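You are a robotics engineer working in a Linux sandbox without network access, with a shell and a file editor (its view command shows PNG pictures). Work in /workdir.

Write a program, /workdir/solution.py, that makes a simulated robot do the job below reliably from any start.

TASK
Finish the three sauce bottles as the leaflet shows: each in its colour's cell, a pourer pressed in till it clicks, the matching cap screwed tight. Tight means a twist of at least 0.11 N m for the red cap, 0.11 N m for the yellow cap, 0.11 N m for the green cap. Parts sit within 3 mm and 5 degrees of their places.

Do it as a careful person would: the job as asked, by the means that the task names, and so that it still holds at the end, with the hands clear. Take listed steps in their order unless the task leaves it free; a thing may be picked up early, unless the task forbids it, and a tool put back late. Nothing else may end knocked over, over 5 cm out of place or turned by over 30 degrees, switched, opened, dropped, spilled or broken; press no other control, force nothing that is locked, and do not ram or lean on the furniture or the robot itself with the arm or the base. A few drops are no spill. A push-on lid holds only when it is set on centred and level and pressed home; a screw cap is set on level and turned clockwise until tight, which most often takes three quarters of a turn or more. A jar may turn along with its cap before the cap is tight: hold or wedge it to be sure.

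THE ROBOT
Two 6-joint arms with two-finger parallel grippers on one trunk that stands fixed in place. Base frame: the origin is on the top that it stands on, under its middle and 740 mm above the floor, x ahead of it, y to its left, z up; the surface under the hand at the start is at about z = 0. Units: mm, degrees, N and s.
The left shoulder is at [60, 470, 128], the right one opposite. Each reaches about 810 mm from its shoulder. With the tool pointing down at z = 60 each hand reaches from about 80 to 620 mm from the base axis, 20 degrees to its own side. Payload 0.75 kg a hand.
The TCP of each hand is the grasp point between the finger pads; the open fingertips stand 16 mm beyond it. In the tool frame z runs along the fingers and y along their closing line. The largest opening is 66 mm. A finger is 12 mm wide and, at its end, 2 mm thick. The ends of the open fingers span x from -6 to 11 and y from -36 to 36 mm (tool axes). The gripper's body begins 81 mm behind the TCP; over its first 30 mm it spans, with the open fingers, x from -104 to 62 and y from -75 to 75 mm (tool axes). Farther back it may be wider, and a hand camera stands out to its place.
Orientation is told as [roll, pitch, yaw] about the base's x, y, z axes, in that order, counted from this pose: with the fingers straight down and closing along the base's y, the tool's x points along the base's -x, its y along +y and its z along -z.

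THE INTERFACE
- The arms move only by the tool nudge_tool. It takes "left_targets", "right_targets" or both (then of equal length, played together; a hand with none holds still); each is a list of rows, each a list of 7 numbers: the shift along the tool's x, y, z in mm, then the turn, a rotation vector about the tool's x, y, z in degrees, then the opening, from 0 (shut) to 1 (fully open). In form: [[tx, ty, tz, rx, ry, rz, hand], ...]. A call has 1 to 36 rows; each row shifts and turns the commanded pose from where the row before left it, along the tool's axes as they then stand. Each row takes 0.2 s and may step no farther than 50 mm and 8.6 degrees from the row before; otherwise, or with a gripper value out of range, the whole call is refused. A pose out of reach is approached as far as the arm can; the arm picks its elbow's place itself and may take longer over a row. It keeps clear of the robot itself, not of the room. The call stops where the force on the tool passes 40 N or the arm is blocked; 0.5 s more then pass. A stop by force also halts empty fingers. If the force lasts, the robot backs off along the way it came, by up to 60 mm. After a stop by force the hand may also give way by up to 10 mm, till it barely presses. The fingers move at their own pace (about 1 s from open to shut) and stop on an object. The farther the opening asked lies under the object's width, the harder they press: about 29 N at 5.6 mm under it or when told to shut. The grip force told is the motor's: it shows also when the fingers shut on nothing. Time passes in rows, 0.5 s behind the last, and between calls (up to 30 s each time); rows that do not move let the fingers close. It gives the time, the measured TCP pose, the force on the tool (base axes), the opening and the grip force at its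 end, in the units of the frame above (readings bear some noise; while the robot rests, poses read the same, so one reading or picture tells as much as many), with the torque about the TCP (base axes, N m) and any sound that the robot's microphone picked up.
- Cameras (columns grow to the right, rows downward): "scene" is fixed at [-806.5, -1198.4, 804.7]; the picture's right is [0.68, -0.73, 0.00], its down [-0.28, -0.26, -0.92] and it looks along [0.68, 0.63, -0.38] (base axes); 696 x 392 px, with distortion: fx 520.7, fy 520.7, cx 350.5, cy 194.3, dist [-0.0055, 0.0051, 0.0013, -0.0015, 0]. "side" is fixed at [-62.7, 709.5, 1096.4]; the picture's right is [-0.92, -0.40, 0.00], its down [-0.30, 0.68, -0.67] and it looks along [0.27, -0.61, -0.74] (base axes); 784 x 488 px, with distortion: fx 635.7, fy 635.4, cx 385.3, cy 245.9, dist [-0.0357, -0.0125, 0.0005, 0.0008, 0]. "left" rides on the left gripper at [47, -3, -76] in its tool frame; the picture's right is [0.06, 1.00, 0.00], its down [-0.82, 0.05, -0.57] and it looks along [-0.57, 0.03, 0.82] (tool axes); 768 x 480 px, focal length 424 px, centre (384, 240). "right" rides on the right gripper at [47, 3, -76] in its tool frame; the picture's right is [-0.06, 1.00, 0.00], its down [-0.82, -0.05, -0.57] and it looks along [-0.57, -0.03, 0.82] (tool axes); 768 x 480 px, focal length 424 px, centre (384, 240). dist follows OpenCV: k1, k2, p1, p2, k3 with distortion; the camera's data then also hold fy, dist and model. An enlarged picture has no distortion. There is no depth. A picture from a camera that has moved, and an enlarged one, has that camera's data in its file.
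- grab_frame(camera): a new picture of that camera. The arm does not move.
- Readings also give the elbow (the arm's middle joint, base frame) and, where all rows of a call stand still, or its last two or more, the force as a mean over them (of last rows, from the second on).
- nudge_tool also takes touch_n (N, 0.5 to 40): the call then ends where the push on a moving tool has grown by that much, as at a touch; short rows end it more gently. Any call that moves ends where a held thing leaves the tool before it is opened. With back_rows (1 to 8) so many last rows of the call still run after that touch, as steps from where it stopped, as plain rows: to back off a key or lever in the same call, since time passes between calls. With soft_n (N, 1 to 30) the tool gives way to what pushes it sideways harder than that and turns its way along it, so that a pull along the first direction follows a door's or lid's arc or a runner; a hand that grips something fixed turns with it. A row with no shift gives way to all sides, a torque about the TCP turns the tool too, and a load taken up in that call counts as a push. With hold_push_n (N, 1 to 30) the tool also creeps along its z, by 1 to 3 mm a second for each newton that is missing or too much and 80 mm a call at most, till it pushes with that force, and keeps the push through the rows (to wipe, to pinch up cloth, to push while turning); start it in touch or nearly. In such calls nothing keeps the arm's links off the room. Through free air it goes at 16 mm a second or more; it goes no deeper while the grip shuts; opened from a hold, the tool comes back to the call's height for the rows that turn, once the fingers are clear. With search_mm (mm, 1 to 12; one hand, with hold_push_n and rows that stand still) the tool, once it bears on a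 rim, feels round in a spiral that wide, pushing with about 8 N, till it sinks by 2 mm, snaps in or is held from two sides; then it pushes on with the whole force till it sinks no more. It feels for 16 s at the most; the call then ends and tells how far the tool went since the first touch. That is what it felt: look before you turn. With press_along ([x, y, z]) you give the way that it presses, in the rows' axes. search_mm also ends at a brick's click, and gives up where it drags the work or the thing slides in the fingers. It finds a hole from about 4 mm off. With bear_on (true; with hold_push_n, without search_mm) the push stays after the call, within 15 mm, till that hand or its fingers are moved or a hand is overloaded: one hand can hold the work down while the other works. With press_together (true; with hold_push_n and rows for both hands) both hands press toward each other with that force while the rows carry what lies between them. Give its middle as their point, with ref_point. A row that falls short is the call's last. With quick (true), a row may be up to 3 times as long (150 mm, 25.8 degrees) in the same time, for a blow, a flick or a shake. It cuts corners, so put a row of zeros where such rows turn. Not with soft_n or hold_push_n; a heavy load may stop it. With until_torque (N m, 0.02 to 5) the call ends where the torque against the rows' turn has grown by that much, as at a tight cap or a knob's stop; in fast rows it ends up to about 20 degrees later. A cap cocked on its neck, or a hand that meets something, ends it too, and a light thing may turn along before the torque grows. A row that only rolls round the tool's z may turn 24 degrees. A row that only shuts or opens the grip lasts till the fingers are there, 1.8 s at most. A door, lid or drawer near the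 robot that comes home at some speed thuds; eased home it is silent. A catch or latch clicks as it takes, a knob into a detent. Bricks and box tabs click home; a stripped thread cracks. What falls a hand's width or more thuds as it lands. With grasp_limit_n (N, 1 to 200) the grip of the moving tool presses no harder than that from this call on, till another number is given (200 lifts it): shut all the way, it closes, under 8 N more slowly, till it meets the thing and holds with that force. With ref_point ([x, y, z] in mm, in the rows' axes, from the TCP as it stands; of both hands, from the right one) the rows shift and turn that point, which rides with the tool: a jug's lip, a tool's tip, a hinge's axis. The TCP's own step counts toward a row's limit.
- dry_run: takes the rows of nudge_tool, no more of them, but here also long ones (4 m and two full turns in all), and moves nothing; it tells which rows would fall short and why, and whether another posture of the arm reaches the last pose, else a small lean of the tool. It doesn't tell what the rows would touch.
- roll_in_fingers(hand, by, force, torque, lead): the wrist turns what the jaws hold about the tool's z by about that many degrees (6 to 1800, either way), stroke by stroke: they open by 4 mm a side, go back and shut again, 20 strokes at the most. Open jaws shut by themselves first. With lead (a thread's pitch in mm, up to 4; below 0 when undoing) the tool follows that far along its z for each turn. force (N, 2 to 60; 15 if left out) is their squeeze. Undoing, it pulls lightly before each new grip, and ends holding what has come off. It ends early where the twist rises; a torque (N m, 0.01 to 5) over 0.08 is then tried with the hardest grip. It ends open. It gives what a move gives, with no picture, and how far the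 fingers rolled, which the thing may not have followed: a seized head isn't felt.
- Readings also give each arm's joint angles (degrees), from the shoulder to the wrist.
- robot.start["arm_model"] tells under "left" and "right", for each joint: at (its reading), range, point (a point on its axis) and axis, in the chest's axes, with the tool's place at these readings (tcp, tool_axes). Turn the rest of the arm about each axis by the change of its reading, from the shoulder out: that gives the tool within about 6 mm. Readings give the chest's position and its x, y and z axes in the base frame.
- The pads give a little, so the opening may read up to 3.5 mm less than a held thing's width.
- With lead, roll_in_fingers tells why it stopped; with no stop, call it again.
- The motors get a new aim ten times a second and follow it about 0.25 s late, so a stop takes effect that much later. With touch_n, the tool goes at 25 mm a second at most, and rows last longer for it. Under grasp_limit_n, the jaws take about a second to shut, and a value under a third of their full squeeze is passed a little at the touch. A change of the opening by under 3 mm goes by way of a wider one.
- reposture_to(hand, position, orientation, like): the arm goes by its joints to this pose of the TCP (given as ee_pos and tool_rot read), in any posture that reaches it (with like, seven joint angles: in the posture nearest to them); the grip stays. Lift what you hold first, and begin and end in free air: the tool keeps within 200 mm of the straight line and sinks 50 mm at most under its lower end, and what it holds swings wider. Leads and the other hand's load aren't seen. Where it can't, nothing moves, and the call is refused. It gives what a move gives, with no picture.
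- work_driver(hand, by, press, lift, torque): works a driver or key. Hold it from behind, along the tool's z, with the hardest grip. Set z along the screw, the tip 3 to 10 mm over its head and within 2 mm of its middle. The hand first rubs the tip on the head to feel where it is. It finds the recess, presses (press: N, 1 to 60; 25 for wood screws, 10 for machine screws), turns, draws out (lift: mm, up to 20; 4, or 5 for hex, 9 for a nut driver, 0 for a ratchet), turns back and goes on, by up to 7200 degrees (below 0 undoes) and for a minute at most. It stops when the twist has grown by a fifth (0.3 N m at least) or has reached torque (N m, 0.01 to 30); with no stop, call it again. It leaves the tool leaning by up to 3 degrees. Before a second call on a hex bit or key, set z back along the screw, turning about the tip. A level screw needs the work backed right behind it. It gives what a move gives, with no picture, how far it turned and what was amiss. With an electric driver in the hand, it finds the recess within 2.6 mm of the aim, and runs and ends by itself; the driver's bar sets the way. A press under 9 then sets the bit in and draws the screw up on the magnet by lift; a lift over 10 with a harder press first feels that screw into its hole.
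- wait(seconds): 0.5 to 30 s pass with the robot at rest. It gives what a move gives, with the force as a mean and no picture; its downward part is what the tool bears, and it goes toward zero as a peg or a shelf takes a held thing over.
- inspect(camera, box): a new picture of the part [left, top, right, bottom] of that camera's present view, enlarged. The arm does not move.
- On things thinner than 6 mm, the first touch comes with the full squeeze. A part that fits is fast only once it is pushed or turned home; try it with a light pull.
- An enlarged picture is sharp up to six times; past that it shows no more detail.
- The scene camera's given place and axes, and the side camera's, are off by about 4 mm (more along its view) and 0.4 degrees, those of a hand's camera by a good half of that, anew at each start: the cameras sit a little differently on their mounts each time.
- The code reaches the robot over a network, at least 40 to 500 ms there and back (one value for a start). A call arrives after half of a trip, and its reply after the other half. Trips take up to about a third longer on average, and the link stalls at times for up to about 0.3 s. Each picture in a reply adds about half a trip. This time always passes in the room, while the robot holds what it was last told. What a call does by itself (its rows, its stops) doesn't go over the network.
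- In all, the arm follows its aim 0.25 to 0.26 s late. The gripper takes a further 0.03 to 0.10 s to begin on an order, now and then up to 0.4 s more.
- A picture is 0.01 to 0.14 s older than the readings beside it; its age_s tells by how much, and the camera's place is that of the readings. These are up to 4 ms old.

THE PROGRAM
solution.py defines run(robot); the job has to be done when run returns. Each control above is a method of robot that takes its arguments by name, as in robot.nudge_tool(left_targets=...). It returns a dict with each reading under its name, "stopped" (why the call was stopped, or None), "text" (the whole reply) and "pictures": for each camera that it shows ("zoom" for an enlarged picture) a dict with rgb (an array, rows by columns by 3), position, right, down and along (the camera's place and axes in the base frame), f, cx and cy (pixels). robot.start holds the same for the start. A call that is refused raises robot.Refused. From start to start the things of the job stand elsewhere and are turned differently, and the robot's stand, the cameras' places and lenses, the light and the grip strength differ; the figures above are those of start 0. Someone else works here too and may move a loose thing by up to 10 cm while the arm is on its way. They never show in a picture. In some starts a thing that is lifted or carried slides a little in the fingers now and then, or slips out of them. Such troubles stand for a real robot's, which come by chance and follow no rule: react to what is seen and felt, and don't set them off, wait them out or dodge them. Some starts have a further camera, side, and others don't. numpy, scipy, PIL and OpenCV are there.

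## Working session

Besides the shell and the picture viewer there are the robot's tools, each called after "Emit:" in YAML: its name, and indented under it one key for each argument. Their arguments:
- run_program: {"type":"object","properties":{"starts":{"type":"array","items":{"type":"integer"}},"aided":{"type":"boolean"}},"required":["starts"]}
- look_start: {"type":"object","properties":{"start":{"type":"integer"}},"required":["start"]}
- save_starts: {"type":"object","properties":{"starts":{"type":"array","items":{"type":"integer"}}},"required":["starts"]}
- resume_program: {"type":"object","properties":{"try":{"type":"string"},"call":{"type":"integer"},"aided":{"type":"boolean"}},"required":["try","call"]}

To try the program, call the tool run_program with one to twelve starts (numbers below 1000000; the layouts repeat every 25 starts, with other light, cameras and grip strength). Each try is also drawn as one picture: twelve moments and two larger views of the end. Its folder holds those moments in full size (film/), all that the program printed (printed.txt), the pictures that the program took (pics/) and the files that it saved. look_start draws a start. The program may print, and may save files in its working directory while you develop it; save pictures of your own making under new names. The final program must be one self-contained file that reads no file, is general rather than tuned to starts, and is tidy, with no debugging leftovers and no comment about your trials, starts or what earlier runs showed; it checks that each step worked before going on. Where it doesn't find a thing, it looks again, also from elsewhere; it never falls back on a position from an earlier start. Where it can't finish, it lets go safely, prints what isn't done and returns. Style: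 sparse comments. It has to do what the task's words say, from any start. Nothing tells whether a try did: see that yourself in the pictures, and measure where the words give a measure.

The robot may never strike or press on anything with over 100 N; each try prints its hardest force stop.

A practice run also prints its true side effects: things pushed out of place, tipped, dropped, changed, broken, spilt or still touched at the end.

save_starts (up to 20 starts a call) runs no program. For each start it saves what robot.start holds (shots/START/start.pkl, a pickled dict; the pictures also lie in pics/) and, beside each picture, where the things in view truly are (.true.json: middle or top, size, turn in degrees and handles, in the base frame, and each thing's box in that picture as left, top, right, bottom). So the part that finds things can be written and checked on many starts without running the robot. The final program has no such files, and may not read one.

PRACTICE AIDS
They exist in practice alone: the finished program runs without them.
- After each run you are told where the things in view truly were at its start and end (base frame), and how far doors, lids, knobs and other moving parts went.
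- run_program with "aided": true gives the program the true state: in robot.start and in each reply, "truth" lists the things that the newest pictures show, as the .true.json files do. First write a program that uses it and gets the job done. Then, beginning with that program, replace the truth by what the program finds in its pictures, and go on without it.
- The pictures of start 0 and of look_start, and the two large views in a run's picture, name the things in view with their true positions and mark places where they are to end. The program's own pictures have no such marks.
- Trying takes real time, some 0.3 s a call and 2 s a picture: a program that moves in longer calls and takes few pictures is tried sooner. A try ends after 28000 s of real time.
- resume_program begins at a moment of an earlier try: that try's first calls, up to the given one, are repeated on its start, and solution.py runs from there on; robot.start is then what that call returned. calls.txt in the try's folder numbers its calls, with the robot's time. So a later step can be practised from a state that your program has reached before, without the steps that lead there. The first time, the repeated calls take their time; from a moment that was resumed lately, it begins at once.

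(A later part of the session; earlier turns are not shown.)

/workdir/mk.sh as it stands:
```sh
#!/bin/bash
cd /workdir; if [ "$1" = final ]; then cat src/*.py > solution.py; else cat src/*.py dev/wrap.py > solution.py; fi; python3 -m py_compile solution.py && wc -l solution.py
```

View /workdir/v/yellow.png

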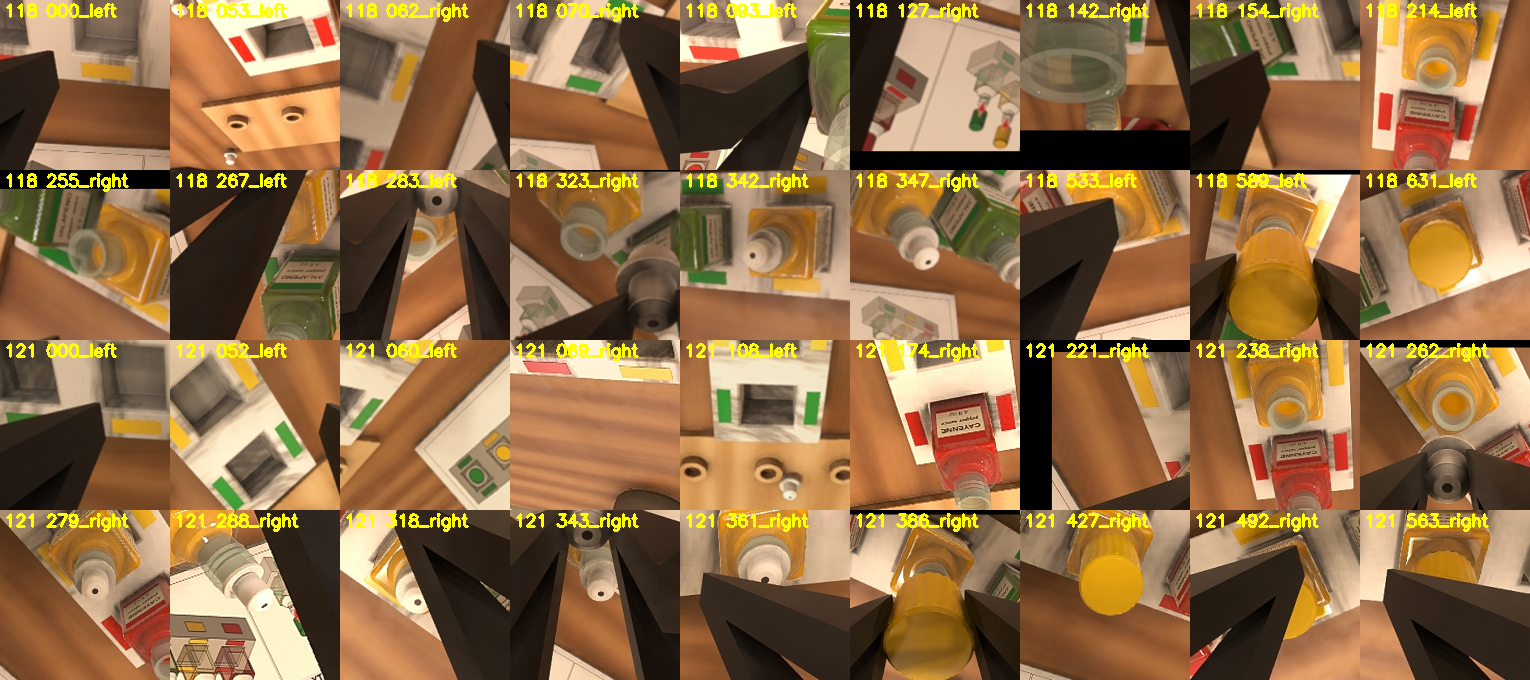

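```bash
cd /workdir && ./mk.sh && cat lg.sh && sed -n 1,140p dev/wrap.py
```

```text
2222 solution.py
#!/bin/bash
# lg.sh run from to [pattern to leave out]
awk -v a=${2:-0} -v b=${3:-99999} '$1>=a && $1<=b' /workdir/runs/$1/out.txt | grep -Ev "${4:-zzzz}" | sed 's/  */ /g; s/\[ /[/g; s/\. / /g' | cut -c1-${W:-170}


# ================= development wrapper (not part of the final program)
import pickle as _pk, time as _tm, traceback as _tb, os as _os
np.set_printoptions(linewidth=250, suppress=True, precision=1)
_DROPS=0; _UNDO=0; _DEAF=0; _ONLY_SURVEY=0
class _D: deaf=0; fits=[]; n=0; drops=0; undo=0; txt=None; clock=0; truth={}; t0=_tm.process_time(); quiet=0; replies=[]; job=None
def _p(*a):
    if _D.txt is None: _D.txt=open('out.txt','w')
    print('%4d %5.0f'%(_D.n,_D.clock),*a,file=_D.txt,flush=True)
class _Robot:
    def __init__(s,r): s.r=r; s.rng=np.random.default_rng(int(abs(sum(r.start['left_ee_pos'])*100))); s.start=r.start; s.Refused=r.Refused; s.note(r.start); _D.replies.append(('start',{},s.strip(r.start)))
    def strip(s,r):
        r=dict(r); r['pictures']={k:{a:b for a,b in p.items() if a!='rgb'} for k,p in r.get('pictures',{}).items()}; return r
    def note(s,r):
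        for t in r.get('truth') or []:
            n=t['name']
            if any(w in n for w in('bottle','cap','caddy','pourer','leaflet')):
                c=np.array(t['centre']); L=_D.truth.setdefault(n,[])
                if 'pourer' in n:
                    if not any(norm(c-o)<2.5 for o in L[-12:]): L.append(c); _p('      truth',n,t['centre'],t['tilt'])
                elif not L or norm(c-L[-1])>2.5: L.append(c); _p('      truth',n,t['centre'],t['yaw'],t['tilt'])
    def __getattr__(s,name):
        f=getattr(s.r,name)
        def g(**kw):
            if _DROPS and name=='nudge_tool':
                key='left_targets' if 'left_targets' in kw else 'right_targets'; arm=_D.job.arms[key[0]=='r']
                if arm.held and arm.held.seat is None and _D.drops<_DROPS and s.rng.random()<.045:
                    _D.drops+=1; rows=kw[key]; k=int(s.rng.integers(len(rows))); _p('INJECT DROP',_fmt(arm.held),k,len(rows))
                    f(**{key:rows[:k]+[[0,0,0,0,0,0,min((arm.opening+5)/66,1)]]*2}); kw[key]=rows[k:]
            r=f(**kw)
            if 'snap' in r['text'] and _D.deaf<_DEAF: _D.deaf+=1; r=dict(r,text=r['text'].replace('snap','sn-p')); _p('INJECT DEAF')
            _D.n+=1; _D.clock=r.get('clock',_D.clock); s.note(r); _D.replies.append((name,kw,s.strip(r)))
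            if name=='nudge_tool':
                side='left' if 'left_targets' in kw else 'right'
                extra=[l for l in r['text'].split('\n') if not l.startswith(('left','right','clock','chest','stops so'))]
                _p('    .',side[0],len(kw[side+'_targets']),np.array(r[side+'_ee_pos']),'g',r[side+'_finger_gap'],'F',np.array(r[side+'_force']),'tz',r[side+'_ft_torque'][2],'q6',r[side+'_joint angles'][6],*(['>>',r['stopped'],' / '.join(extra)[:300]] if r['stopped'] or extra else []))
            return r
        return g
def _fmt(a):
    if isinstance(a,Arm): return a.side
    if isinstance(a,Part): return COLOURS[a.cell][0]+a.shape.name+('' if a.T is None else '%s t%d'%(a.centre.round(),angle(a.T[:3,2],UP)))
    if isinstance(a,Hold): return 'hold(slant %d w %d %s)'%(a.slant,a.width,a.T[:3,3])
    if isinstance(a,np.ndarray) and a.shape==(4,4): return 'T%s z%s'%(a[:3,3],(a[:3,2]*100).round())
    if isinstance(a,(list,tuple)): return '['+' '.join(map(_fmt,a))+']'
    if isinstance(a,View): return 'v%d'%a.n
    if isinstance(a,float): return '%.2f'%a
    if callable(a) or isinstance(a,Plan): return ''
    return str(a)
def _trace(cls,name,enter=True,quiet=False):
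    if not hasattr(cls,name): return
    f=getattr(cls,name)
    def g(self,*a,**k):
        if enter: _p('>',name,*map(_fmt,a))
        _D.quiet+=quiet; t=_tm.process_time()
        try: r=f(self,*a,**k)
        except Trouble as e: _p('! ',name,'TROUBLE',e); raise
        finally: _D.quiet-=quiet
        t=_tm.process_time()-t
        if r is not None: _p('<',name,_fmt(r),'cpu %.0f'%t if t>3 else '')
        return r
    setattr(cls,name,g)
def _draw(views,part,T,tag):
    ims=[]
    for v in views[-4:]:
        im=v.rgb[...,::-1].copy(); e=outline(v,part.shape,part.colour,T)
        if e:
            for p in e[1]: cv2.circle(im,(int(p[0]*16),int(p[1]*16)),16,(255,255,0),-1,16,4)
        cv2.putText(im,'%d'%v.n,(5,25),0,.8,(255,255,255),2); ims.append(im)
    cv2.imwrite('z%04d_%s.jpg'%(_D.n,tag),np.hstack(ims))
_fit0,_best0,_look0,_watch0,_caddy0,_hol0,_settle0=fit_part,best_fit,Arm.look,Rig.watch_hold,Rig.watch_caddy,hollowness,Arm.settle
def fit_part(views,part,T,*a,**k):
    f=_fit0(views,part,T,*a,**k)
    if f: _D.fits.append(f['share'])
    if not _D.quiet:
        held=views[-1].arm.held is part
        if f:
            d=gap(T,f['T']); d=np.kron(np.eye(2),views[-1].tool[:3,:3].T)@d if held else d
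            _p('   fit','held' if held else '',part.shape.name,len(views),'share %.2f last %.2f'%(f['share'],f['last']),d)
            if not held: _draw(views,part,f['T'],part.shape.name)
        else: _p('   fit',part,'NONE')
    return f
def best_fit(views,part,guesses,reaches):
    _D.quiet+=1; f=_best0(views,part,guesses,reaches); _D.quiet-=1
    if not _D.quiet:
        _p('   best',part.shape.name,f and ('%.2f'%f['share'],gap(guesses[0],f['T']),_fmt(f['T'])))
        if f: _draw(views,part,f['T'],'best')
    return f
_top0=find_top
def find_top(views,shape,T,*a):
    f=_top0(views,shape,T,*a); _p('   top',shape.name,'share %.2f'%f['share'],(inv(T)@f['T'])[:3,3]); ims=[]
    for v in views:
        im=v.rgb[...,::-1].copy()
        for p in v.project(apply(f['T'],ring(10.7 if shape is BOTTLE else 2.5,shape.height,20))): cv2.circle(im,(int(p[0]*16),int(p[1]*16)),14,(255,255,0),-1,16,4)
        ims.append(im)
    cv2.imwrite('z%04d_top.jpg'%_D.n,np.hstack(ims)); return f
def _look(self):
    v=_look0(self); v.n=_D.n; return v
def _watch(self,arm,view):
    h=arm.hold; _D.quiet+=1; _D.fits=[]; _watch0(self,arm,view); _D.quiet-=1; _p('   hold',_fmt(arm.hold),'share %.2f'%max(_D.fits+[0]),gap(h,arm.hold)); 
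    keep=view.labels; _draw([view],arm.held,view.tool@arm.hold,'held')
def _caddy(self,view):
    c=self.calibration; before=c.places and c.caddy; T=view.T; n=len(c.places); m=len(c.sightings); _caddy0(self,view)
    if view.over_caddy is not None or len(c.sightings)>m:
        _p('   caddy',view.arm.side,'NEW PLACE' if len(c.places)>n else '','added' if len(c.sightings)>m else 'local',gap(before@pose(UP*46),T@inv(view.over_caddy)@pose(UP*46)) if n and view.over_caddy is not None else '')
def hollowness(view,T):
    h=_hol0(view,T)
    if h is not None: _p('   hollow',view.n,'%.2f'%h,_fmt(T))
    return h
def _settle(self,T,*a,**k):
    n=_D.n; r=_settle0(self,T,*a,**k); _p('   settle',_D.n-n,gap(T,self.tool)); return r
Arm.look,Rig.watch_hold,Rig.watch_caddy,Arm.settle=_look,_watch,_caddy,_settle
_seat0=Rig.find_seat
def _seat(self,arm,part):
    r=_seat0(self,arm,part)
    if r and part.shape is CAP and _D.undo<2*_UNDO: _D.undo+=1; part.seat=shifted(part.seat,UP*3); _p('INJECT HIGH')
    return r
Rig.find_seat=_seat
for _n in 'survey calibrate find_again examine take let_go set_down line_up enter press screw tighten fasten find_seat unscrew put_down_here advance finish free_hands lift stroke'.split(): _trace(Job,_n)
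for _n in 'sight_place lower next_part'.split(): _trace(Job,_n,False)
for _n in 'choose'.split(): _trace(Plan,_n,False)
_trace(Search,'find',True,True)
if _ONLY_SURVEY:
    def _work(self):
        for _ in range(_ONLY_SURVEY): self.survey(); print('missing:',[str(p) for p in self.room.parts if p.T is None])
    Job.work=_work
_run0=run
def run(robot):
    init=Job.__init__
    def keep(self,r): _D.job=self; init(self,r)
    Job.__init__=keep
    try: _run0(_Robot(robot))
    except Exception: _p('CRASH',_tb.format_exc()); print(_tb.format_exc()[-600:])
    j=_D.job; _p('END',sum(p.done for p in j.room.parts),'cpu %.0f'%(_tm.process_time()-_D.t0)); print(_D.n,'calls')
    _pk.dump(_D.replies,open('replies.pkl','wb'))
```

Emit:
run_program:
  starts: [112,113]
  aided: true

```text
start 112: the program ran to its end; ended at 1204 s after 578 calls; force stops 1, the hardest at 40 N; side effects: none; picture: runs/032_start112/film.png
truly, at the start (base frame, mm): marble caddy middle [380.0, -111.0, 23.0], turned -76.0 degrees; red sauce bottle middle [220.0, 26.0, 56.0], turned -136.0 degrees; yellow sauce bottle middle [280.0, 117.0, 66.0], turned -87.0 degrees; green sauce bottle middle [227.0, 250.0, 56.0], turned -31.0 degrees; white pourer middle [163.0, -39.0, 12.0], turned 130.0 degrees; red cap middle [254.0, -397.0, 28.0], turned -90.0 degrees; white pourer middle [468.0, -388.0, 11.0], turned -2.0 degrees; yellow cap middle [422.0, -457.0, 18.0], turned 68.0 degrees; white pourer middle [196.0, -336.0, 12.0], turned -82.0 degrees; green cap middle [249.0, -239.0, 18.0], turned -118.0 degrees; red napkin middle [351.0, 459.0, 13.0]; cap board middle [340.0, -340.0, 10.0], turned -90.0 degrees; blue dish cloth middle [331.0, -622.0, 19.0]; bottle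 board middle [340.0, 160.0, 5.0], turned -90.0 degrees
truly, at the end (base frame, mm): marble caddy middle [381.0, -110.0, 23.0], turned -76.0 degrees; red sauce bottle middle [362.0, -36.0, 68.0], turned -168.0 degrees; yellow sauce bottle middle [380.0, -110.0, 68.0], turned -76.0 degrees; green sauce bottle middle [399.0, -184.0, 68.0], turned -77.0 degrees; white pourer middle [362.0, -36.0, 127.0], turned 107.0 degrees; red cap middle [362.0, -36.0, 126.0], turned 90.0 degrees; white pourer middle [399.0, -184.0, 127.0], turned 38.0 degrees; yellow cap middle [380.0, -110.0, 126.0], turned -130.0 degrees; white pourer middle [380.0, -110.0, 127.0], turned -87.0 degrees; green cap middle [399.0, -184.0, 126.0], turned -11.0 degrees; red napkin middle [351.0, 459.0, 13.0]; cap board middle [340.0, -340.0, 10.0], turned -90.0 degrees; blue dish cloth middle [331.0, -622.0, 19.0]; bottle board middle [340.0, 160.0, 5.0], turned -90.0 degrees
pourer of the red cell: it is not before the fingers
pourer of the red cell: it is not where it was
All three bottles are finished.
578 calls

start 113: the program ran to its end; ended at 1055 s after 544 calls; force stops 0; side effects: none; picture: runs/032_start113/film.png
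truly, at the start (base frame, mm): marble caddy middle [257.0, 18.0, 23.0], turned -53.0 degrees; red sauce bottle middle [294.0, 299.0, 56.0], turned 111.0 degrees; yellow sauce bottle middle [550.0, 210.0, 21.0], turned -105.0 degrees; green sauce bottle middle [192.0, 271.0, 56.0], turned 61.0 degrees; white pourer middle [508.0, -305.0, 12.0], turned 139.0 degrees; red cap middle [419.0, -181.0, 15.0], turned 88.0 degrees; white pourer middle [206.0, -283.0, 12.0], turned -51.0 degrees; yellow cap middle [195.0, -198.0, 18.0], turned 133.0 degrees; white pourer middle [354.0, -164.0, 12.0], turned -4.0 degrees; green cap middle [194.0, -350.0, 18.0], turned 75.0 degrees; bottle board middle [339.0, 208.0, 5.0], turned -89.0 degrees; cap board middle [361.0, -290.0, 10.0], turned -96.0 degrees; pepper sauce leaflet middle [600.0, -62.0, 133.0], turned -92.0 degrees; blue dish cloth middle [331.0, -572.0, 19.0]
truly, at the end (base frame, mm): marble caddy middle [258.0, 18.0, 23.0], turned -53.0 degrees; red sauce bottle middle [211.0, 78.0, 68.0], turned 127.0 degrees; yellow sauce bottle middle [258.0, 18.0, 68.0], turned 126.0 degrees; green sauce bottle middle [304.0, -43.0, 68.0], turned 36.0 degrees; white pourer middle [304.0, -43.0, 127.0], turned -80.0 degrees; red cap middle [211.0, 78.0, 126.0], turned 131.0 degrees; white pourer middle [258.0, 18.0, 127.0], turned -50.0 degrees; yellow cap middle [258.0, 18.0, 126.0], turned -80.0 degrees; white pourer middle [211.0, 78.0, 127.0], turned 40.0 degrees; green cap middle [304.0, -43.0, 126.0], turned -110.0 degrees; red napkin middle [351.0, 510.0, 13.0]; blue dish cloth middle [331.0, -572.0, 19.0]; cap board middle [361.0, -290.0, 10.0], turned -96.0 degrees; bottle board middle [339.0, 208.0, 5.0], turned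 -89.0 degrees
All three bottles are finished.
544 calls
```

```bash
cd /workdir && ./mk.sh final && cmp solution.py v/final_031.py; grep -n '>>' runs/032_start112/out.txt | grep -v "None\|torque against\|twist" | cut -c1-330 | head -20; echo; grep -n -i 'force' runs/032_start112/out.txt | cut -c1-330 | head
```

```text
2087 solution.py
193: 114   224     . r 13 [275.2 110.8 114.8] g 41.8 F [ -8.4 -20.4  -7.4] tz -0.05 q6 -26.8 >> stopped in row 3 (right hand): the force on the tool passed its limit at 40 N (the readings are from after the stop); the commanded pose is now the measured one stopped in row 3 (right hand): the force on the tool passed its limit at 
748: 412   833     . r 21 [ 398.9 -182.9  131.5] g 29.9 F [-2.9 -1.1 -2. ] tz -0.05 q6 -47.0 >> stopped in row 5 (right hand): the torque grew by the amount asked; the commanded pose is now the measured one stopped in row 5 (right hand): the torque grew by the amount asked; the commanded pose is now the measured one
880: 481   995     . r 21 [ 381.7 -108.5  130.9] g 29.2 F [6.7 7.  5.2] tz -0.16 q6 -49.2 >> stopped in row 4 (right hand): the torque grew by the amount asked; the commanded pose is now the measured one stopped in row 4 (right hand): the torque grew by the amount asked; the commanded pose is now the measured one
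1030: 565  1180     . r 21 [360.7 -34.5 138.3] g 29.6 F [3.4 4.4 1.7] tz -0.04 q6 -38.1 >> stopped in row 3 (right hand): the torque grew by the amount asked; the commanded pose is now the measured one stopped in row 3 (right hand): the torque grew by the amount asked; the commanded pose is now the measured one

193: 114   224     . r 13 [275.2 110.8 114.8] g 41.8 F [ -8.4 -20.4  -7.4] tz -0.05 q6 -26.8 >> stopped in row 3 (right hand): the force on the tool passed its limit at 40 N (the readings are from after the stop); the commanded pose is now the measured one stopped in row 3 (right hand): the force on the tool passed its limit at 
```

```bash
cd /workdir && cat src/c_arm.py src/d_move.py
```

```text
# ---------------------------------------------------------------- the arms

UPPER, FOREARM, WRIST = np.array([60., 0, 300]), 300., 199.7
FLANGE = np.array([[0, 0, 1.], [0, 1, 0], [-1, 0, 0]])
FULL_REACH, SPARE, FULL_OPEN, TIP = norm(UPPER) + FOREARM, 12., 66., 15.7
# Spread of an arm's errors: joint zeros, tool offset, base offset, sag of shoulder, elbow and wrist.
ERROR_SPREAD = np.array([1, 1, 1, 3, 2, 2, 4, 3, 4, .5, .5, 2, 3, 3, 2, .3, .3, .3, .4, .4, .5])


class Kinematics:
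    """The joints of one arm and the errors of its readings."""

    def __init__(self, side, start):
        self.side, self.sign = side, -1 if side == 'left' else 1
        model = start['arm_model'][side]
        self.shoulder = np.array(model['point'][1], float) + np.round(start['chest position'])
        self.signs = np.array([self.sign, 1, 1, self.sign, 1, self.sign])
        limits = np.sort(np.delete(model['range'], 2, 0) * self.signs[:, None], axis=1)
        self.limits = np.clip(limits, np.c_[[-120, -180, 14, -115, 12, -180]], np.c_[[120, 180, 162, 115, 180, 180]])
        self.errors = np.zeros(len(ERROR_SPREAD))
        self.fingers = np.eye(4)

    def joint_axes(self, q):
        """A point on each joint's axis, its direction, and the pose of the tool."""
        waist = rz(q[0])
        upper = waist @ ry(q[1])
        elbow = self.shoulder + upper @ UPPER
        fore = upper @ ry(q[2] - 90)
        wrist = elbow + fore[:, 0] * FOREARM
        rolled = fore @ rx(q[3])
        hand = rolled @ ry(q[4]) @ rx(q[5])
        points = np.array([self.shoulder, self.shoulder, elbow, wrist, wrist, wrist])
        axes = np.array([UP, waist[:, 1], waist[:, 1], fore[:, 0], rolled[:, 1], hand[:, 0]])
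        return points, axes, pose(wrist + hand[:, 0] * WRIST, hand @ FLANGE)

    def solve(self, T):
        """Joint angles for poses as the readings tell them, and how much reach is left over."""
        d = T[..., :3, 3] - T[..., :3, 2] * WRIST - self.shoulder
        reach, upper, lean = np.linalg.norm(d, axis=-1), norm(UPPER), np.arctan2(UPPER[0], UPPER[2])
        span = np.clip(reach, 50, FULL_REACH - .01)
        waist = np.arctan2(d[..., 1], d[..., 0])
        shoulder = (np.arccos(d[..., 2] / reach) - lean
                    - np.arccos((upper ** 2 + span ** 2 - FOREARM ** 2) / (2 * upper * span)))
        elbow = np.pi + lean - np.arccos((upper ** 2 + FOREARM ** 2 - span ** 2) / (2 * upper * FOREARM))
        c, s, cp, sp = np.cos(waist), np.sin(waist), np.sin(shoulder + elbow), -np.cos(shoulder + elbow)
        fore = np.stack([c * cp, s * cp, -sp, -s, c, 0 * c, c * sp, s * sp, cp], -1).reshape(*c.shape, 3, 3)
        M = fore @ T[..., :3, :3] @ FLANGE.T
        wrist = (np.arctan2(M[..., 1, 0], -M[..., 2, 0]), np.arccos(np.clip(M[..., 0, 0], -1, 1)),
                 np.arctan2(M[..., 0, 1], M[..., 0, 2]))
        return np.stack([waist, shoulder, elbow, *wrist], -1) / RAD, FULL_REACH - reach

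    def levers(self, joints):
        """How far gravity reaches out from shoulder, elbow and wrist, relative to a usual posture."""
        points, axes, T = joints
        d = T[:3, 3] - points[[1, 2, 4]]
        return (d[:, 0] * axes[[1, 2, 4], 1] - d[:, 1] * axes[[1, 2, 4], 0]) / [300, 300, 200] - [1.5, .9, 0]

    def corrected(self, told, joints):
        """Where the hand really is when the readings give the pose told."""
        e, (points, axes, _) = self.errors, joints
        offsets = e[:6].copy()
        offsets[[1, 2, 4]] += e[18:] * self.levers(joints)
        T = told @ pose(e[6:9], turn(e[9:12]))
        for j in range(5, -1, -1):
            T = about(points[j], turn(axes[j] * offsets[j])) @ T
        return shifted(about(self.shoulder, turn(e[15:18])) @ T, e[12:15])

    def jacobian(self, joints, point):
        points, axes, _ = joints
        return np.c_[np.cross(axes, point - points) * RAD, axes].T

    def error_slopes(self, joints, point):
        J, T = self.jacobian(joints, point), joints[2]
        return np.c_[J, carry(T[:3, 3], point) @ np.kron(np.eye(2), T[:3, :3]), carry(self.shoulder, point),
                     J[:, [1, 2, 4]] * self.levers(joints)]

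    def tool_at(self, q):
        joints = self.joint_axes(q)
        return self.corrected(joints[2], joints) @ self.fingers

    def rough_joints(self, T):
        """Like solve, for true poses of the fingers; the sag is left out."""
        e = self.errors
        base = shifted(about(self.shoulder, turn(e[15:18])), e[12:15])
        q, spare = self.solve(inv(base) @ T @ inv(pose(e[6:9], turn(e[9:12])) @ self.fingers))
        return q - e[:6], spare

    def leeway(self, q):
        """How far the joints are from their limits."""
        return np.minimum(q - self.limits[:, 0], self.limits[:, 1] - q).min(-1)

    def joints_for(self, T, margin=2., spare=25.):
        """The joint readings at which the fingers really stand at T; None if too near a limit or the full reach."""
        q, left = self.rough_joints(T)
        if left < spare:
            return None
        q[[1, 2, 4]] -= self.errors[18:] * self.levers(self.joint_axes(q))
        return q if self.leeway(q) > margin else None


class Calibration:
    """Estimates both arms' errors and the caddy's pose from all sightings of the caddy."""
    FLOOR = np.diag([.25, .25, .25, .06, .06, .06]) ** 2

    def __init__(self, arms):
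        self.arms, self.sightings, self.places, self.guesses = arms, [], [], []

    @property
    def caddy(self):
        x, y, yaw = self.places[-1]
        return pose([x, y, 0], rz(yaw))

    def new_place(self, T, doubt=500.):
        """From now on the caddy stands within about doubt of T."""
        if self.places and (not self.sightings or self.sightings[-1][-1] < len(self.places) - 1):
            self.places.pop()
            doubt = max(doubt, self.guesses.pop()[1][0])
        self.places.append(np.array([T[0, 3], T[1, 3], heading(T[:3, 0])]))
        self.guesses.append((self.places[-1], np.array([doubt, doubt, doubt / 2])))

    def doubt(self, arm, joints, caddy):
        """The covariance of where an arm's camera will see the caddy."""
        n, i = len(ERROR_SPREAD), self.arms.index(arm)
        A = np.zeros((6, len(self.covariance)))
        A[:, i * n:i * n + n] = arm.error_slopes(joints, caddy[:3, 3] + UP * CADDY_TOP)
        A[[0, 1, 5], [-3, -2, -1]] = -1
        return A @ self.covariance @ A.T

    def gain(self, arm, q):
        """How much a sighting at these joint angles would tell."""
        return np.linalg.slogdet(self.doubt(arm, arm.joint_axes(q), self.caddy) + 4 * self.FLOOR)[1]

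    def weigh(self, view, fit, anywhere=False):
        """How surprising a sighting is, and the camera's likeliest pose in the caddy's frame."""
        caddy = on_table(view.T @ inv(fit['camera'])) if anywhere else self.caddy
        top, axes, expected = pose(UP * CADDY_TOP), np.kron(np.eye(2), caddy[:3, :3]), inv(caddy) @ view.T
        r = gap(top, expected @ inv(fit['camera']) @ top)
        doubt = axes.T @ self.doubt(view.arm, view.joints, caddy) @ axes + 16 * self.FLOOR
        doubt += anywhere * np.diag([400, 400, 0, 0, 0, 100])
        pull = np.linalg.solve(np.eye(6) + fit['info'] @ doubt, fit['info'] @ r)
        return r @ pull, top @ inv(moved(top, doubt @ pull)) @ expected

    def add(self, view, fit):
        info = fit['info'] @ np.linalg.inv(np.eye(6) + self.FLOOR @ fit['info'])
        self.sightings.append((view.arm, view.told, view.joints, fit['camera'], (info + info.T) / 2,
                               len(self.places) - 1))
        for _ in range(3 if len(self.sightings) < 20 else 1):
            self.step()

    def step(self):
        n = len(ERROR_SPREAD)
        guesses, doubts = zip(*self.guesses)
        H = np.diag(1 / np.r_[ERROR_SPREAD, ERROR_SPREAD, np.ravel(doubts)] ** 2)
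        b = -H @ np.r_[self.arms[0].errors, self.arms[1].errors, np.ravel(self.places) - np.ravel(guesses)]
        top = pose([0, 0, CADDY_TOP])
        for arm, told, joints, camera, info, k in self.sightings:
            x, y, yaw = self.places[k]
            caddy = pose([x, y, 0], rz(yaw)) @ top
            seen = arm.corrected(told @ inv(arm.mount), joints) @ arm.mount @ inv(camera) @ top
            local = np.kron(np.eye(2), rz(-yaw))
            r = local @ gap(seen, caddy)
            A = np.zeros((6, len(b)))
            i = self.arms.index(arm) * n
            A[:, i:i + n] = local @ arm.error_slopes(joints, caddy[:3, 3])
            A[:, 2 * n + 3 * k:2 * n + 3 * k + 3] = -local[:, [0, 1, 5]]
            w = info / (1 + r @ info @ r / 40) if len(self.sightings) > 14 else info
            H += A.T @ w @ A
            b += A.T @ w @ r
        self.covariance = np.linalg.inv(H)
        x = self.covariance @ b
        for i, arm in enumerate(self.arms):
            arm.errors = arm.errors + x[i * n:i * n + n]
        self.places = [p + x[2 * n + 3 * k:2 * n + 3 * k + 3] for k, p in enumerate(self.places)]


class Arm(Kinematics):
    """Moves one arm. Each joint sticks within a band about its command; load tells where in it, -1 to 1."""

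    def __init__(self, side, rig, start):
        super().__init__(side, start)
        self.rig, self.bias, self.grip, self.load = rig, np.zeros(3), 1., np.zeros(6)
        self.held, self.hold, self.width, self.cast = None, None, 0, NO_CAST
        self.read(start)
        self.command = self.told.copy()
        camera = camera_pose(start['pictures'][side])
        self.mount = pose([46.95, 2.7 * self.sign, -75.6], self.told[:3, :3].T @ camera[:3, :3])

    def read(self, reply):
        R = Rotation.from_euler('xyz', reply[self.side + '_tool_rot'], degrees=True).as_matrix() @ DOWN
        self.told = pose(reply[self.side + '_ee_pos'] - self.bias, R)
        self.q = self.solve(self.told)[0]
        self.opening = reply[self.side + '_finger_gap']
        self.force = np.array(reply.get(self.side + '_mean force', reply[self.side + '_force']), float)
        self.twist = -float(R[:, 2] @ reply[self.side + '_ft_torque'])

    @property
    def tool(self):
        return self.corrected(self.told, self.joint_axes(self.q)) @ self.fingers

    @property
    def aim(self):
        return self.q + wrap(self.solve(self.command)[0] - self.q)

    @property
    def tip(self):
        """In the tool's frame, the foot of what it holds, or else the fingers' ends."""
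        return self.hold[:3, 3] if self.held else UP * TIP

    def reach(self, T, most=10., margin=2.):
        """Like joints_for, but the tool leans about its tip towards the shoulder where that brings T within reach."""
        axis = unit(cross(UP, self.shoulder - T[:3, 3]))
        leans = (about(apply(T, self.tip), turn(axis * lean)) @ T for lean in np.arange(0, most, .3))
        return self.joints_for(next((T for T in leans if self.rough_joints(T)[1] >= SPARE), T), margin, SPARE)

    def slack(self, q):
        """Half the width of each joint's band."""
        reach = norm((self.joint_axes(q)[2][:3, 3] - self.shoulder)[:2])
        return np.array([.13, .5 + reach / 750, .4, .1, .2, .07])

    def look(self):
        view = View(self.rig.robot.grab_frame(camera=self.side)['pictures'][self.side], self)
        step = .3 * (self.told[:3, 3] - (view.told @ inv(self.mount))[:3, 3])
        self.bias = self.bias + step
        self.told, self.command = shifted(self.told, -step), shifted(self.command, -step)
        self.q = self.solve(self.told)[0]
        return view

    def send(self, aims, grip=None, rest=0, **options):
        """Leads the command through poses, one row each unless the step is too long."""
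        self.grip = self.grip if grip is None else float(np.clip(grip / FULL_OPEN, 0, 1))
        path = [self.command]
        for aim in aims:
            first, d = path[-1], gap(path[-1], aim)
            n = int(max(norm(d[:3]) // 48, norm(d[3:]) // 8.4)) + 1
            path += [moved(first, d * (k + 1) / n) for k in range(n)]
        path += path[-1:] * rest
        while True:
            steps = [inv(a) @ b for a, b in zip(path[:36], path[1:37])]
            rows = [[*D[:3, 3].tolist(), *turn_of(D[:3, :3]).tolist(), self.grip] for D in steps]
            reply = self.rig.call('nudge_tool', **{self.side + '_targets': rows}, **options)
            path = path[len(rows):]
            short = reply['stopped'] or 'out of reach' in reply['text']
            self.command = self.told.copy() if short else path[0]
            if short:
                self.load[:] = 0
            if self.held and not self.grip and self.opening < self.held.shape.width - 5:
                self.held.lose(self.tool[:3, 3])
                self.held = None
                raise Trouble('it slipped out of the fingers')
            if short or len(path) == 1:
                return reply

    def relax(self, under=0.):
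        """Takes the command back to where the arm is, or a little under that, so that it stops pressing."""
        self.send([shifted(self.told, -UP * under)], rest=1)
        self.load[:] = 0

    def roll(self, by, step, lead=0., **options):
        """Turns the wrist, advancing by lead for each full turn."""
        turns = np.linspace(0, by, int(abs(by) / step) + 2)[1:]
        return self.send([self.command @ pose(UP * lead * a / 360, rz(a)) for a in turns], **options)

    def play(self, aims, **options):
        """Leads the command through joint angles."""
        slack, last = self.slack(aims[-1]), self.aim
        for aim in aims:
            self.load, last = np.clip(self.load + (aim - last) / slack, -1, 1), aim
        return self.send([self.joint_axes(aim)[2] for aim in aims], **options)

    def follow(self, qs, **options):
        """Goes through joint angles, a row each, taking up the slack where a joint turns back."""
        middle = self.aim - self.q - self.load * self.slack(self.q)
        load, last, aims = self.load, self.q, []
        for q in qs:
            slack = self.slack(q)
            load, last = np.clip(load + 3 * (q - last) / slack, -1, 1), q
            aims.append(q + middle + load * slack)
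        return self.play(aims, **options)

    def swing_to(self, qs, step=40., **options):
        """Goes through free air, straight in joint space to each of qs."""
        lag = self.load * self.slack(self.q)
        if abs(self.aim - self.q - lag).max() > 1.6:
            self.command = self.joint_axes(self.q + lag)[2]
        path = [self.q]
        for q in qs:
            first = path[-1]
            tips = [self.joint_axes(first + (q - first) * t)[2] for t in np.linspace(0, 1, 7)]
            n = int(sum(max(norm(d[:3]) / step, norm(d[3:]) / 7.5) for d in map(gap, tips, tips[1:]))) + 1
            path += [first + (q - first) * (k + 1) / n for k in range(n)]
        return self.follow(path[1:], **options)

    def line(self, T, step=10., **options):
        """Goes straight to T, or as far as the arm reaches."""
        first = self.tool
        d = gap(first, T)
        n = int(max(norm(d[:3]) / step, norm(d[3:]) / 6)) + 1
        qs = [self.reach(moved(first, d * (k + 1) / n), margin=1) for k in range(n)]
        qs = np.array([q for q in qs if q is not None] or [self.q])
        qs[:, 1] = np.clip(qs[:, 1], *sorted([self.q[1], qs[-1, 1]]))
        return self.follow(qs, **options)

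    def keep_to(self, point, tries):
        """Brings the hand's reading back to a point; left to itself the arm creeps off by some millimetres."""
        for _ in range(tries):
            miss = point - self.told[:3, 3]
            if norm(miss) > 1.8:
                self.line(shifted(self.tool, miss), 3, rest=1)

    def settle(self, T, across, along=1.5, way=-UP):
        """Repeats a short run-up to T, with every joint turning one way, till the tip is about that near its place."""
        goal = self.reach(T, margin=1)
        if goal is None:
            raise Trouble('out of reach')
        T = self.tool_at(goal)
        for k, ease in enumerate([1, 1, 1, 1.2, 1.4, 1.6, 1.8, 2.1, 2.5, 3]):
            miss = (apply(T, self.tip) - apply(self.tool, self.tip)) / ease
            if norm(cross(miss, way)) < across and abs(miss @ way) < along and norm(gap(self.tool, T)[3:]) < 1.2 * ease:
                return
            joints, slack = self.joint_axes(goal), self.slack(goal)
            rate = np.linalg.solve(self.jacobian(joints, joints[2][:3, 3]), np.r_[way, 0, 0, 0])
            sense = np.where(rate < -.01, -1., 1.)
            sense[1] = 1
            end = self.aim + (goal - self.q) * (1 if k < 2 else .7) + (sense - self.load) * slack
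            back = sense * np.maximum(2.4 * slack + .3, np.minimum(6 * abs(rate), 2))
            self.play([end - back * share for share in (1, 1, .6, .3, .12, .03, 0)])
        raise Trouble('the hand does not come to rest where it should')
```

```bash
cd /workdir && W=200 ./lg.sh 032_start112 96 135; ls runs/032_start112 | head -40 | tr '\n' ' '
```

```text
 96 189  r 6 [362.7 -29.9 222.2] g 65.6 F [-9.9 -17.5 -8.9] tz 0.03 q6 -147.3
 97 189 caddy right added [0.1 -0.4 -0.1 -0 -0 -0 ]
 97 189 top bottle share 0.92 [-0.6 -0.7 0.5]
 97 189 < find_seat True 
 97 189 < next_part ybottle[279 116 67.] t0 
 97 189 > finish ybottle[279 116 67.] t0
 97 189 > advance ybottle[279 116 67.] t0
 97 189 < choose [right hold(slant 22 w 42 [29.5 0 64.6]) T[278.8 118.2 81.6] z[-2 38 -92.]] 
 97 189 > examine right ybottle[279 116 67.] t0
 98 192  r 5 [297.9 73.7 216.5] g 65.6 F [-7.6 -19.8 -6.6] tz 0.0 q6 -125.6
 100 199  r 30 [214.5 86.7 196.7] g 65.6 F [-1.5 -8.8 -5.3] tz 0.03 q6 96.4
 101 199 caddy right local [-0.2 -0.1 0.3 -0.1 -0 0 ]
 102 201  r 4 [249.4 75.9 224.3] g 65.6 F [2.7 8.6 -1.9] tz -0.07 q6 88.8
 103 201 best bottle ('0.66', array([0.1, 0.4, -0.8, 0.3, -0 , 0.2]), 'T[279.2 116 9.9] z[-0 -1 100.]')
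 103 201 < examine [v99 v101 v103] 
 103 201 < choose [right hold(slant 22 w 42 [29.5 0 64.6]) T[278.9 118.2 80.8] z[-2 39 -92.]] 
 103 201 > take right ybottle[279 116 66.] t0 hold(slant 22 w 42 [29.5 0 64.6]) T[278.9 118.2 80.8] z[-2 39 -92.] [v99 v101 v103]
 104 206  r 17 [280.1 87.2 151.5] g 59.6 F [1.7 4.9 5.3] tz 0.03 q6 -29.8
 105 206 fit bottle 4 share 0.67 last 0.66 [-0.1 -0.3 0.3 -0.1 -0 -0.2]
 106 208  r 7 [281.1 91.8 148.8] g 59.6 F [2 2.5 6.3] tz 0.07 q6 -29.6
 107 210  r 7 [281.6 95.4 143.7] g 59.6 F [2.5 4.3 6 ] tz 0.08 q6 -28.9
 108 212  r 7 [280.4 92.3 144.9] g 59.6 F [3.8 5.8 5.4] tz 0.12 q6 -29.2
 108 212 settle 3 [-0.7 -0.7 -1 -0.2 0.2 0 ]
 109 216  r 15 [280 120.8 83.5] g 59.6 F [-9 -21.8 -1.5] tz 0.09 q6 -28.9
 110 218  r 3 [280.6 122.5 83.9] g 41.8 F [-8.1 -18.9 0 ] tz -0.03 q6 -28.9
 110 218 > lift right
 111 221 truth yellow sauce bottle [279.0, 116.0, 117.0] -87.0 1
 111 221  r 12 [278.4 122.3 134.4] g 41.8 F [-11.5 -26.7 -8.1] tz -0.04 q6 -26.8
 112 221 hold T[32.9 0.2 67.9] z[-38 -0 -92.] share 0.49 [0.8 0.2 1 -0.2 -0.1 0.2]
 112 221 < lift v112 
 112 221 > enter right T[377.7 -107.7 87.6] z[-9 37 -92.]
 112 221 > line_up right T[377.7 -107.7 87.6] z[-9 37 -92.]
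 113 221 hold T[32.8 0.3 68 ] z[-38 -1 -92.] share 0.48 [-0.1 0.2 0.1 -0.2 -0.1 0.1]
 114 224 truth yellow sauce bottle [275.0, 104.0, 97.0] -87.0 4
 114 224  r 13 [275.2 110.8 114.8] g 41.8 F [-8.4 -20.4 -7.4] tz -0.05 q6 -26.8 >> stopped in row 3 (right hand): the force on the tool passed its limit at 40 N (the readings are from after the stop);
 115 226 truth yellow sauce bottle [275.0, 104.0, 133.0] -87.0 3
 115 226  r 4 [274.1 110.7 150.3] g 41.8 F [10.9 25.4 4.3] tz 0.04 q6 -25.8
 116 231 truth yellow sauce bottle [293.0, -185.0, 172.0] -75.0 0
 116 231  r 19 [290.9 -178.3 192.4] g 41.8 F [10.3 10.7 1.5] tz 0.09 q6 -70.2
 117 231 hold T[32.9 0 67.9] z[-38 -0 -93.] share 0.51 [0.1 -0.3 -0.1 0.3 -0 -0.1]
 117 231 caddy right local [0.1 -0.3 -0.5 -0 -0.1 -0 ]
 117 231 < sight_place T[379.1 -112.3 11.8] z[-0 0 100.] 
 118 233 truth yellow sauce bottle [299.0, -157.0, 134.0] -75.0 0
 118 233  r 3 [297.3 -151.3 154.6] g 41.8 F [0.9 0 3.7] tz 0.13 q6 -69.9
 119 233 hold T[33 -0 67.1] z[-38 -0 -93.] share 0.53 [0.1 -0 -0.8 0 -0.1 0 ]
 119 233 caddy right local [0.1 -0.4 -0.2 0 -0 -0 ]
 119 233 < sight_place T[379 -112.4 12.1] z[-0 -0 100.] 
 120 235 truth yellow sauce bottle [379.0, -111.0, 123.0] -76.0 1
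 120 235  r 4 [378 -105.5 143.7] g 41.8 F [-11.8 -10 -4.6] tz -0.02 q6 -70.0
 121 238 truth yellow sauce bottle [381.0, -112.0, 113.0] -76.0 0
 121 238  r 7 [379.9 -107 132.9] g 41.8 F [2.2 -0.2 3 ] tz 0.16 q6 -71.2
 122 240 truth yellow sauce bottle [380.0, -112.0, 107.0] -75.0 1
 122 240  r 7 [379.6 -106 127.7] g 41.8 F [-3.1 -2.8 0.6] tz 0.11 q6 -71.4
 123 242  r 7 [379.3 -105.2 129.3] g 41.8 F [-0.3 -1.5 2.3] tz 0.07 q6 -71.5
 123 242 settle 3 [-0.3 0.5 -0.9 -0 0.1 0.2]
 124 242 hold T[32.9 -0 67.2] z[-38 -0 -93.] share 0.56 [-0.1 -0 0.1 0 -0 0.1]
 124 242 < line_up T[377.6 -107.5 86.8] z[-9 37 -93.] 
 125 245 truth yellow sauce bottle [381.0, -110.0, 93.0] -75.0 0
 125 245  r 10 [380.1 -105 113.2] g 41.8 F [-0.2 0.3 3.5] tz 0.13 q6 -72.7
 125 245 < lower 24.94 
 126 247 truth yellow sauce bottle [381.0, -111.0, 86.0] -76.0 1
 126 247  r 6 [380.5 -105.3 105.6] g 41.8 F [2.2 1.6 3.5] tz 0.13 q6 -72.8
 126 247 < lower 17.38 
 126 247 < enter T[377.6 -107.5 86.8] z[-9 37 -93.] 
 126 247 > fasten right T[377.6 -107.5 86.8] z[-9 37 -93.]
 127 250 truth yellow sauce bottle [380.0, -111.0, 68.0] -76.0 0
 127 250  r 8 [379.7 -105.6 88.2] g 41.8 F [0.7 0.7 8.6] tz 0.12 q6 -74.4
 127 250 < lower 0.03 
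 127 250 > let_go right
 128 251  r 2 [380 -105.4 88.9] g 41.8 F [4.4 1.3 0.4] tz 0.04 q6 -75.0
 129 252  r 2 [379.6 -104.9 89.2] g 59.4 F [2.5 1.8 0.2] tz 0.02 q6 -75.1
 130 255  r 12 [385.2 -131.7 150.4] g 59.4 F [0.6 1.5 -7.2] tz -0.13 q6 -74.1
 130 255 > find_seat right ybottle[379 -112 68.] t0
 131 257  r 6 [374.9 -145.3 214.9] g 65.6 F [-11.8 -12.8 -7.4] tz 0.03 q6 -31.8
 132 257 caddy right added [-0.1 -0.2 0 -0.1 -0 0 ]
 133 262  r 18 [372 -65.9 212.9] g 65.6 F [-11.3 -20.7 -9.6] tz 0.11 q6 -138.4
 134 262 caddy right added [0 -0 0.3 -0.1 0 -0.1]
 135 265  r 6 [415.7 -114.7 213.4] g 65.6 F [19.7 17.4 7.9] tz 0.01 q6 -124.3
calls.txt film film.png out.txt pics printed.txt replies.pkl solution.py z0066_best.jpg z0068_bottle.jpg z0074_held.jpg z0075_held.jpg z0077_held.jpg z0079_held.jpg z0085_held.jpg z0097_top.jpg z0103_best.jpg z0105_bottle.jpg z0112_held.jpg z0113_held.jpg z0117_held.jpg z0119_held.jpg z0124_held.jpg z0136_top.jpg z0143_best.jpg z0145_bottle.jpg z0151_held.jpg z0153_held.jpg z0166_best.jpg z0168_bottle.jpg z0173_held.jpg z0174_held.jpg z0176_held.jpg z0178_held.jpg z0185_held.jpg z0197_top.jpg z0203_best.jpg z0205_pourer.jpg z0231_best.jpg z0233_pourer.jpg 
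```

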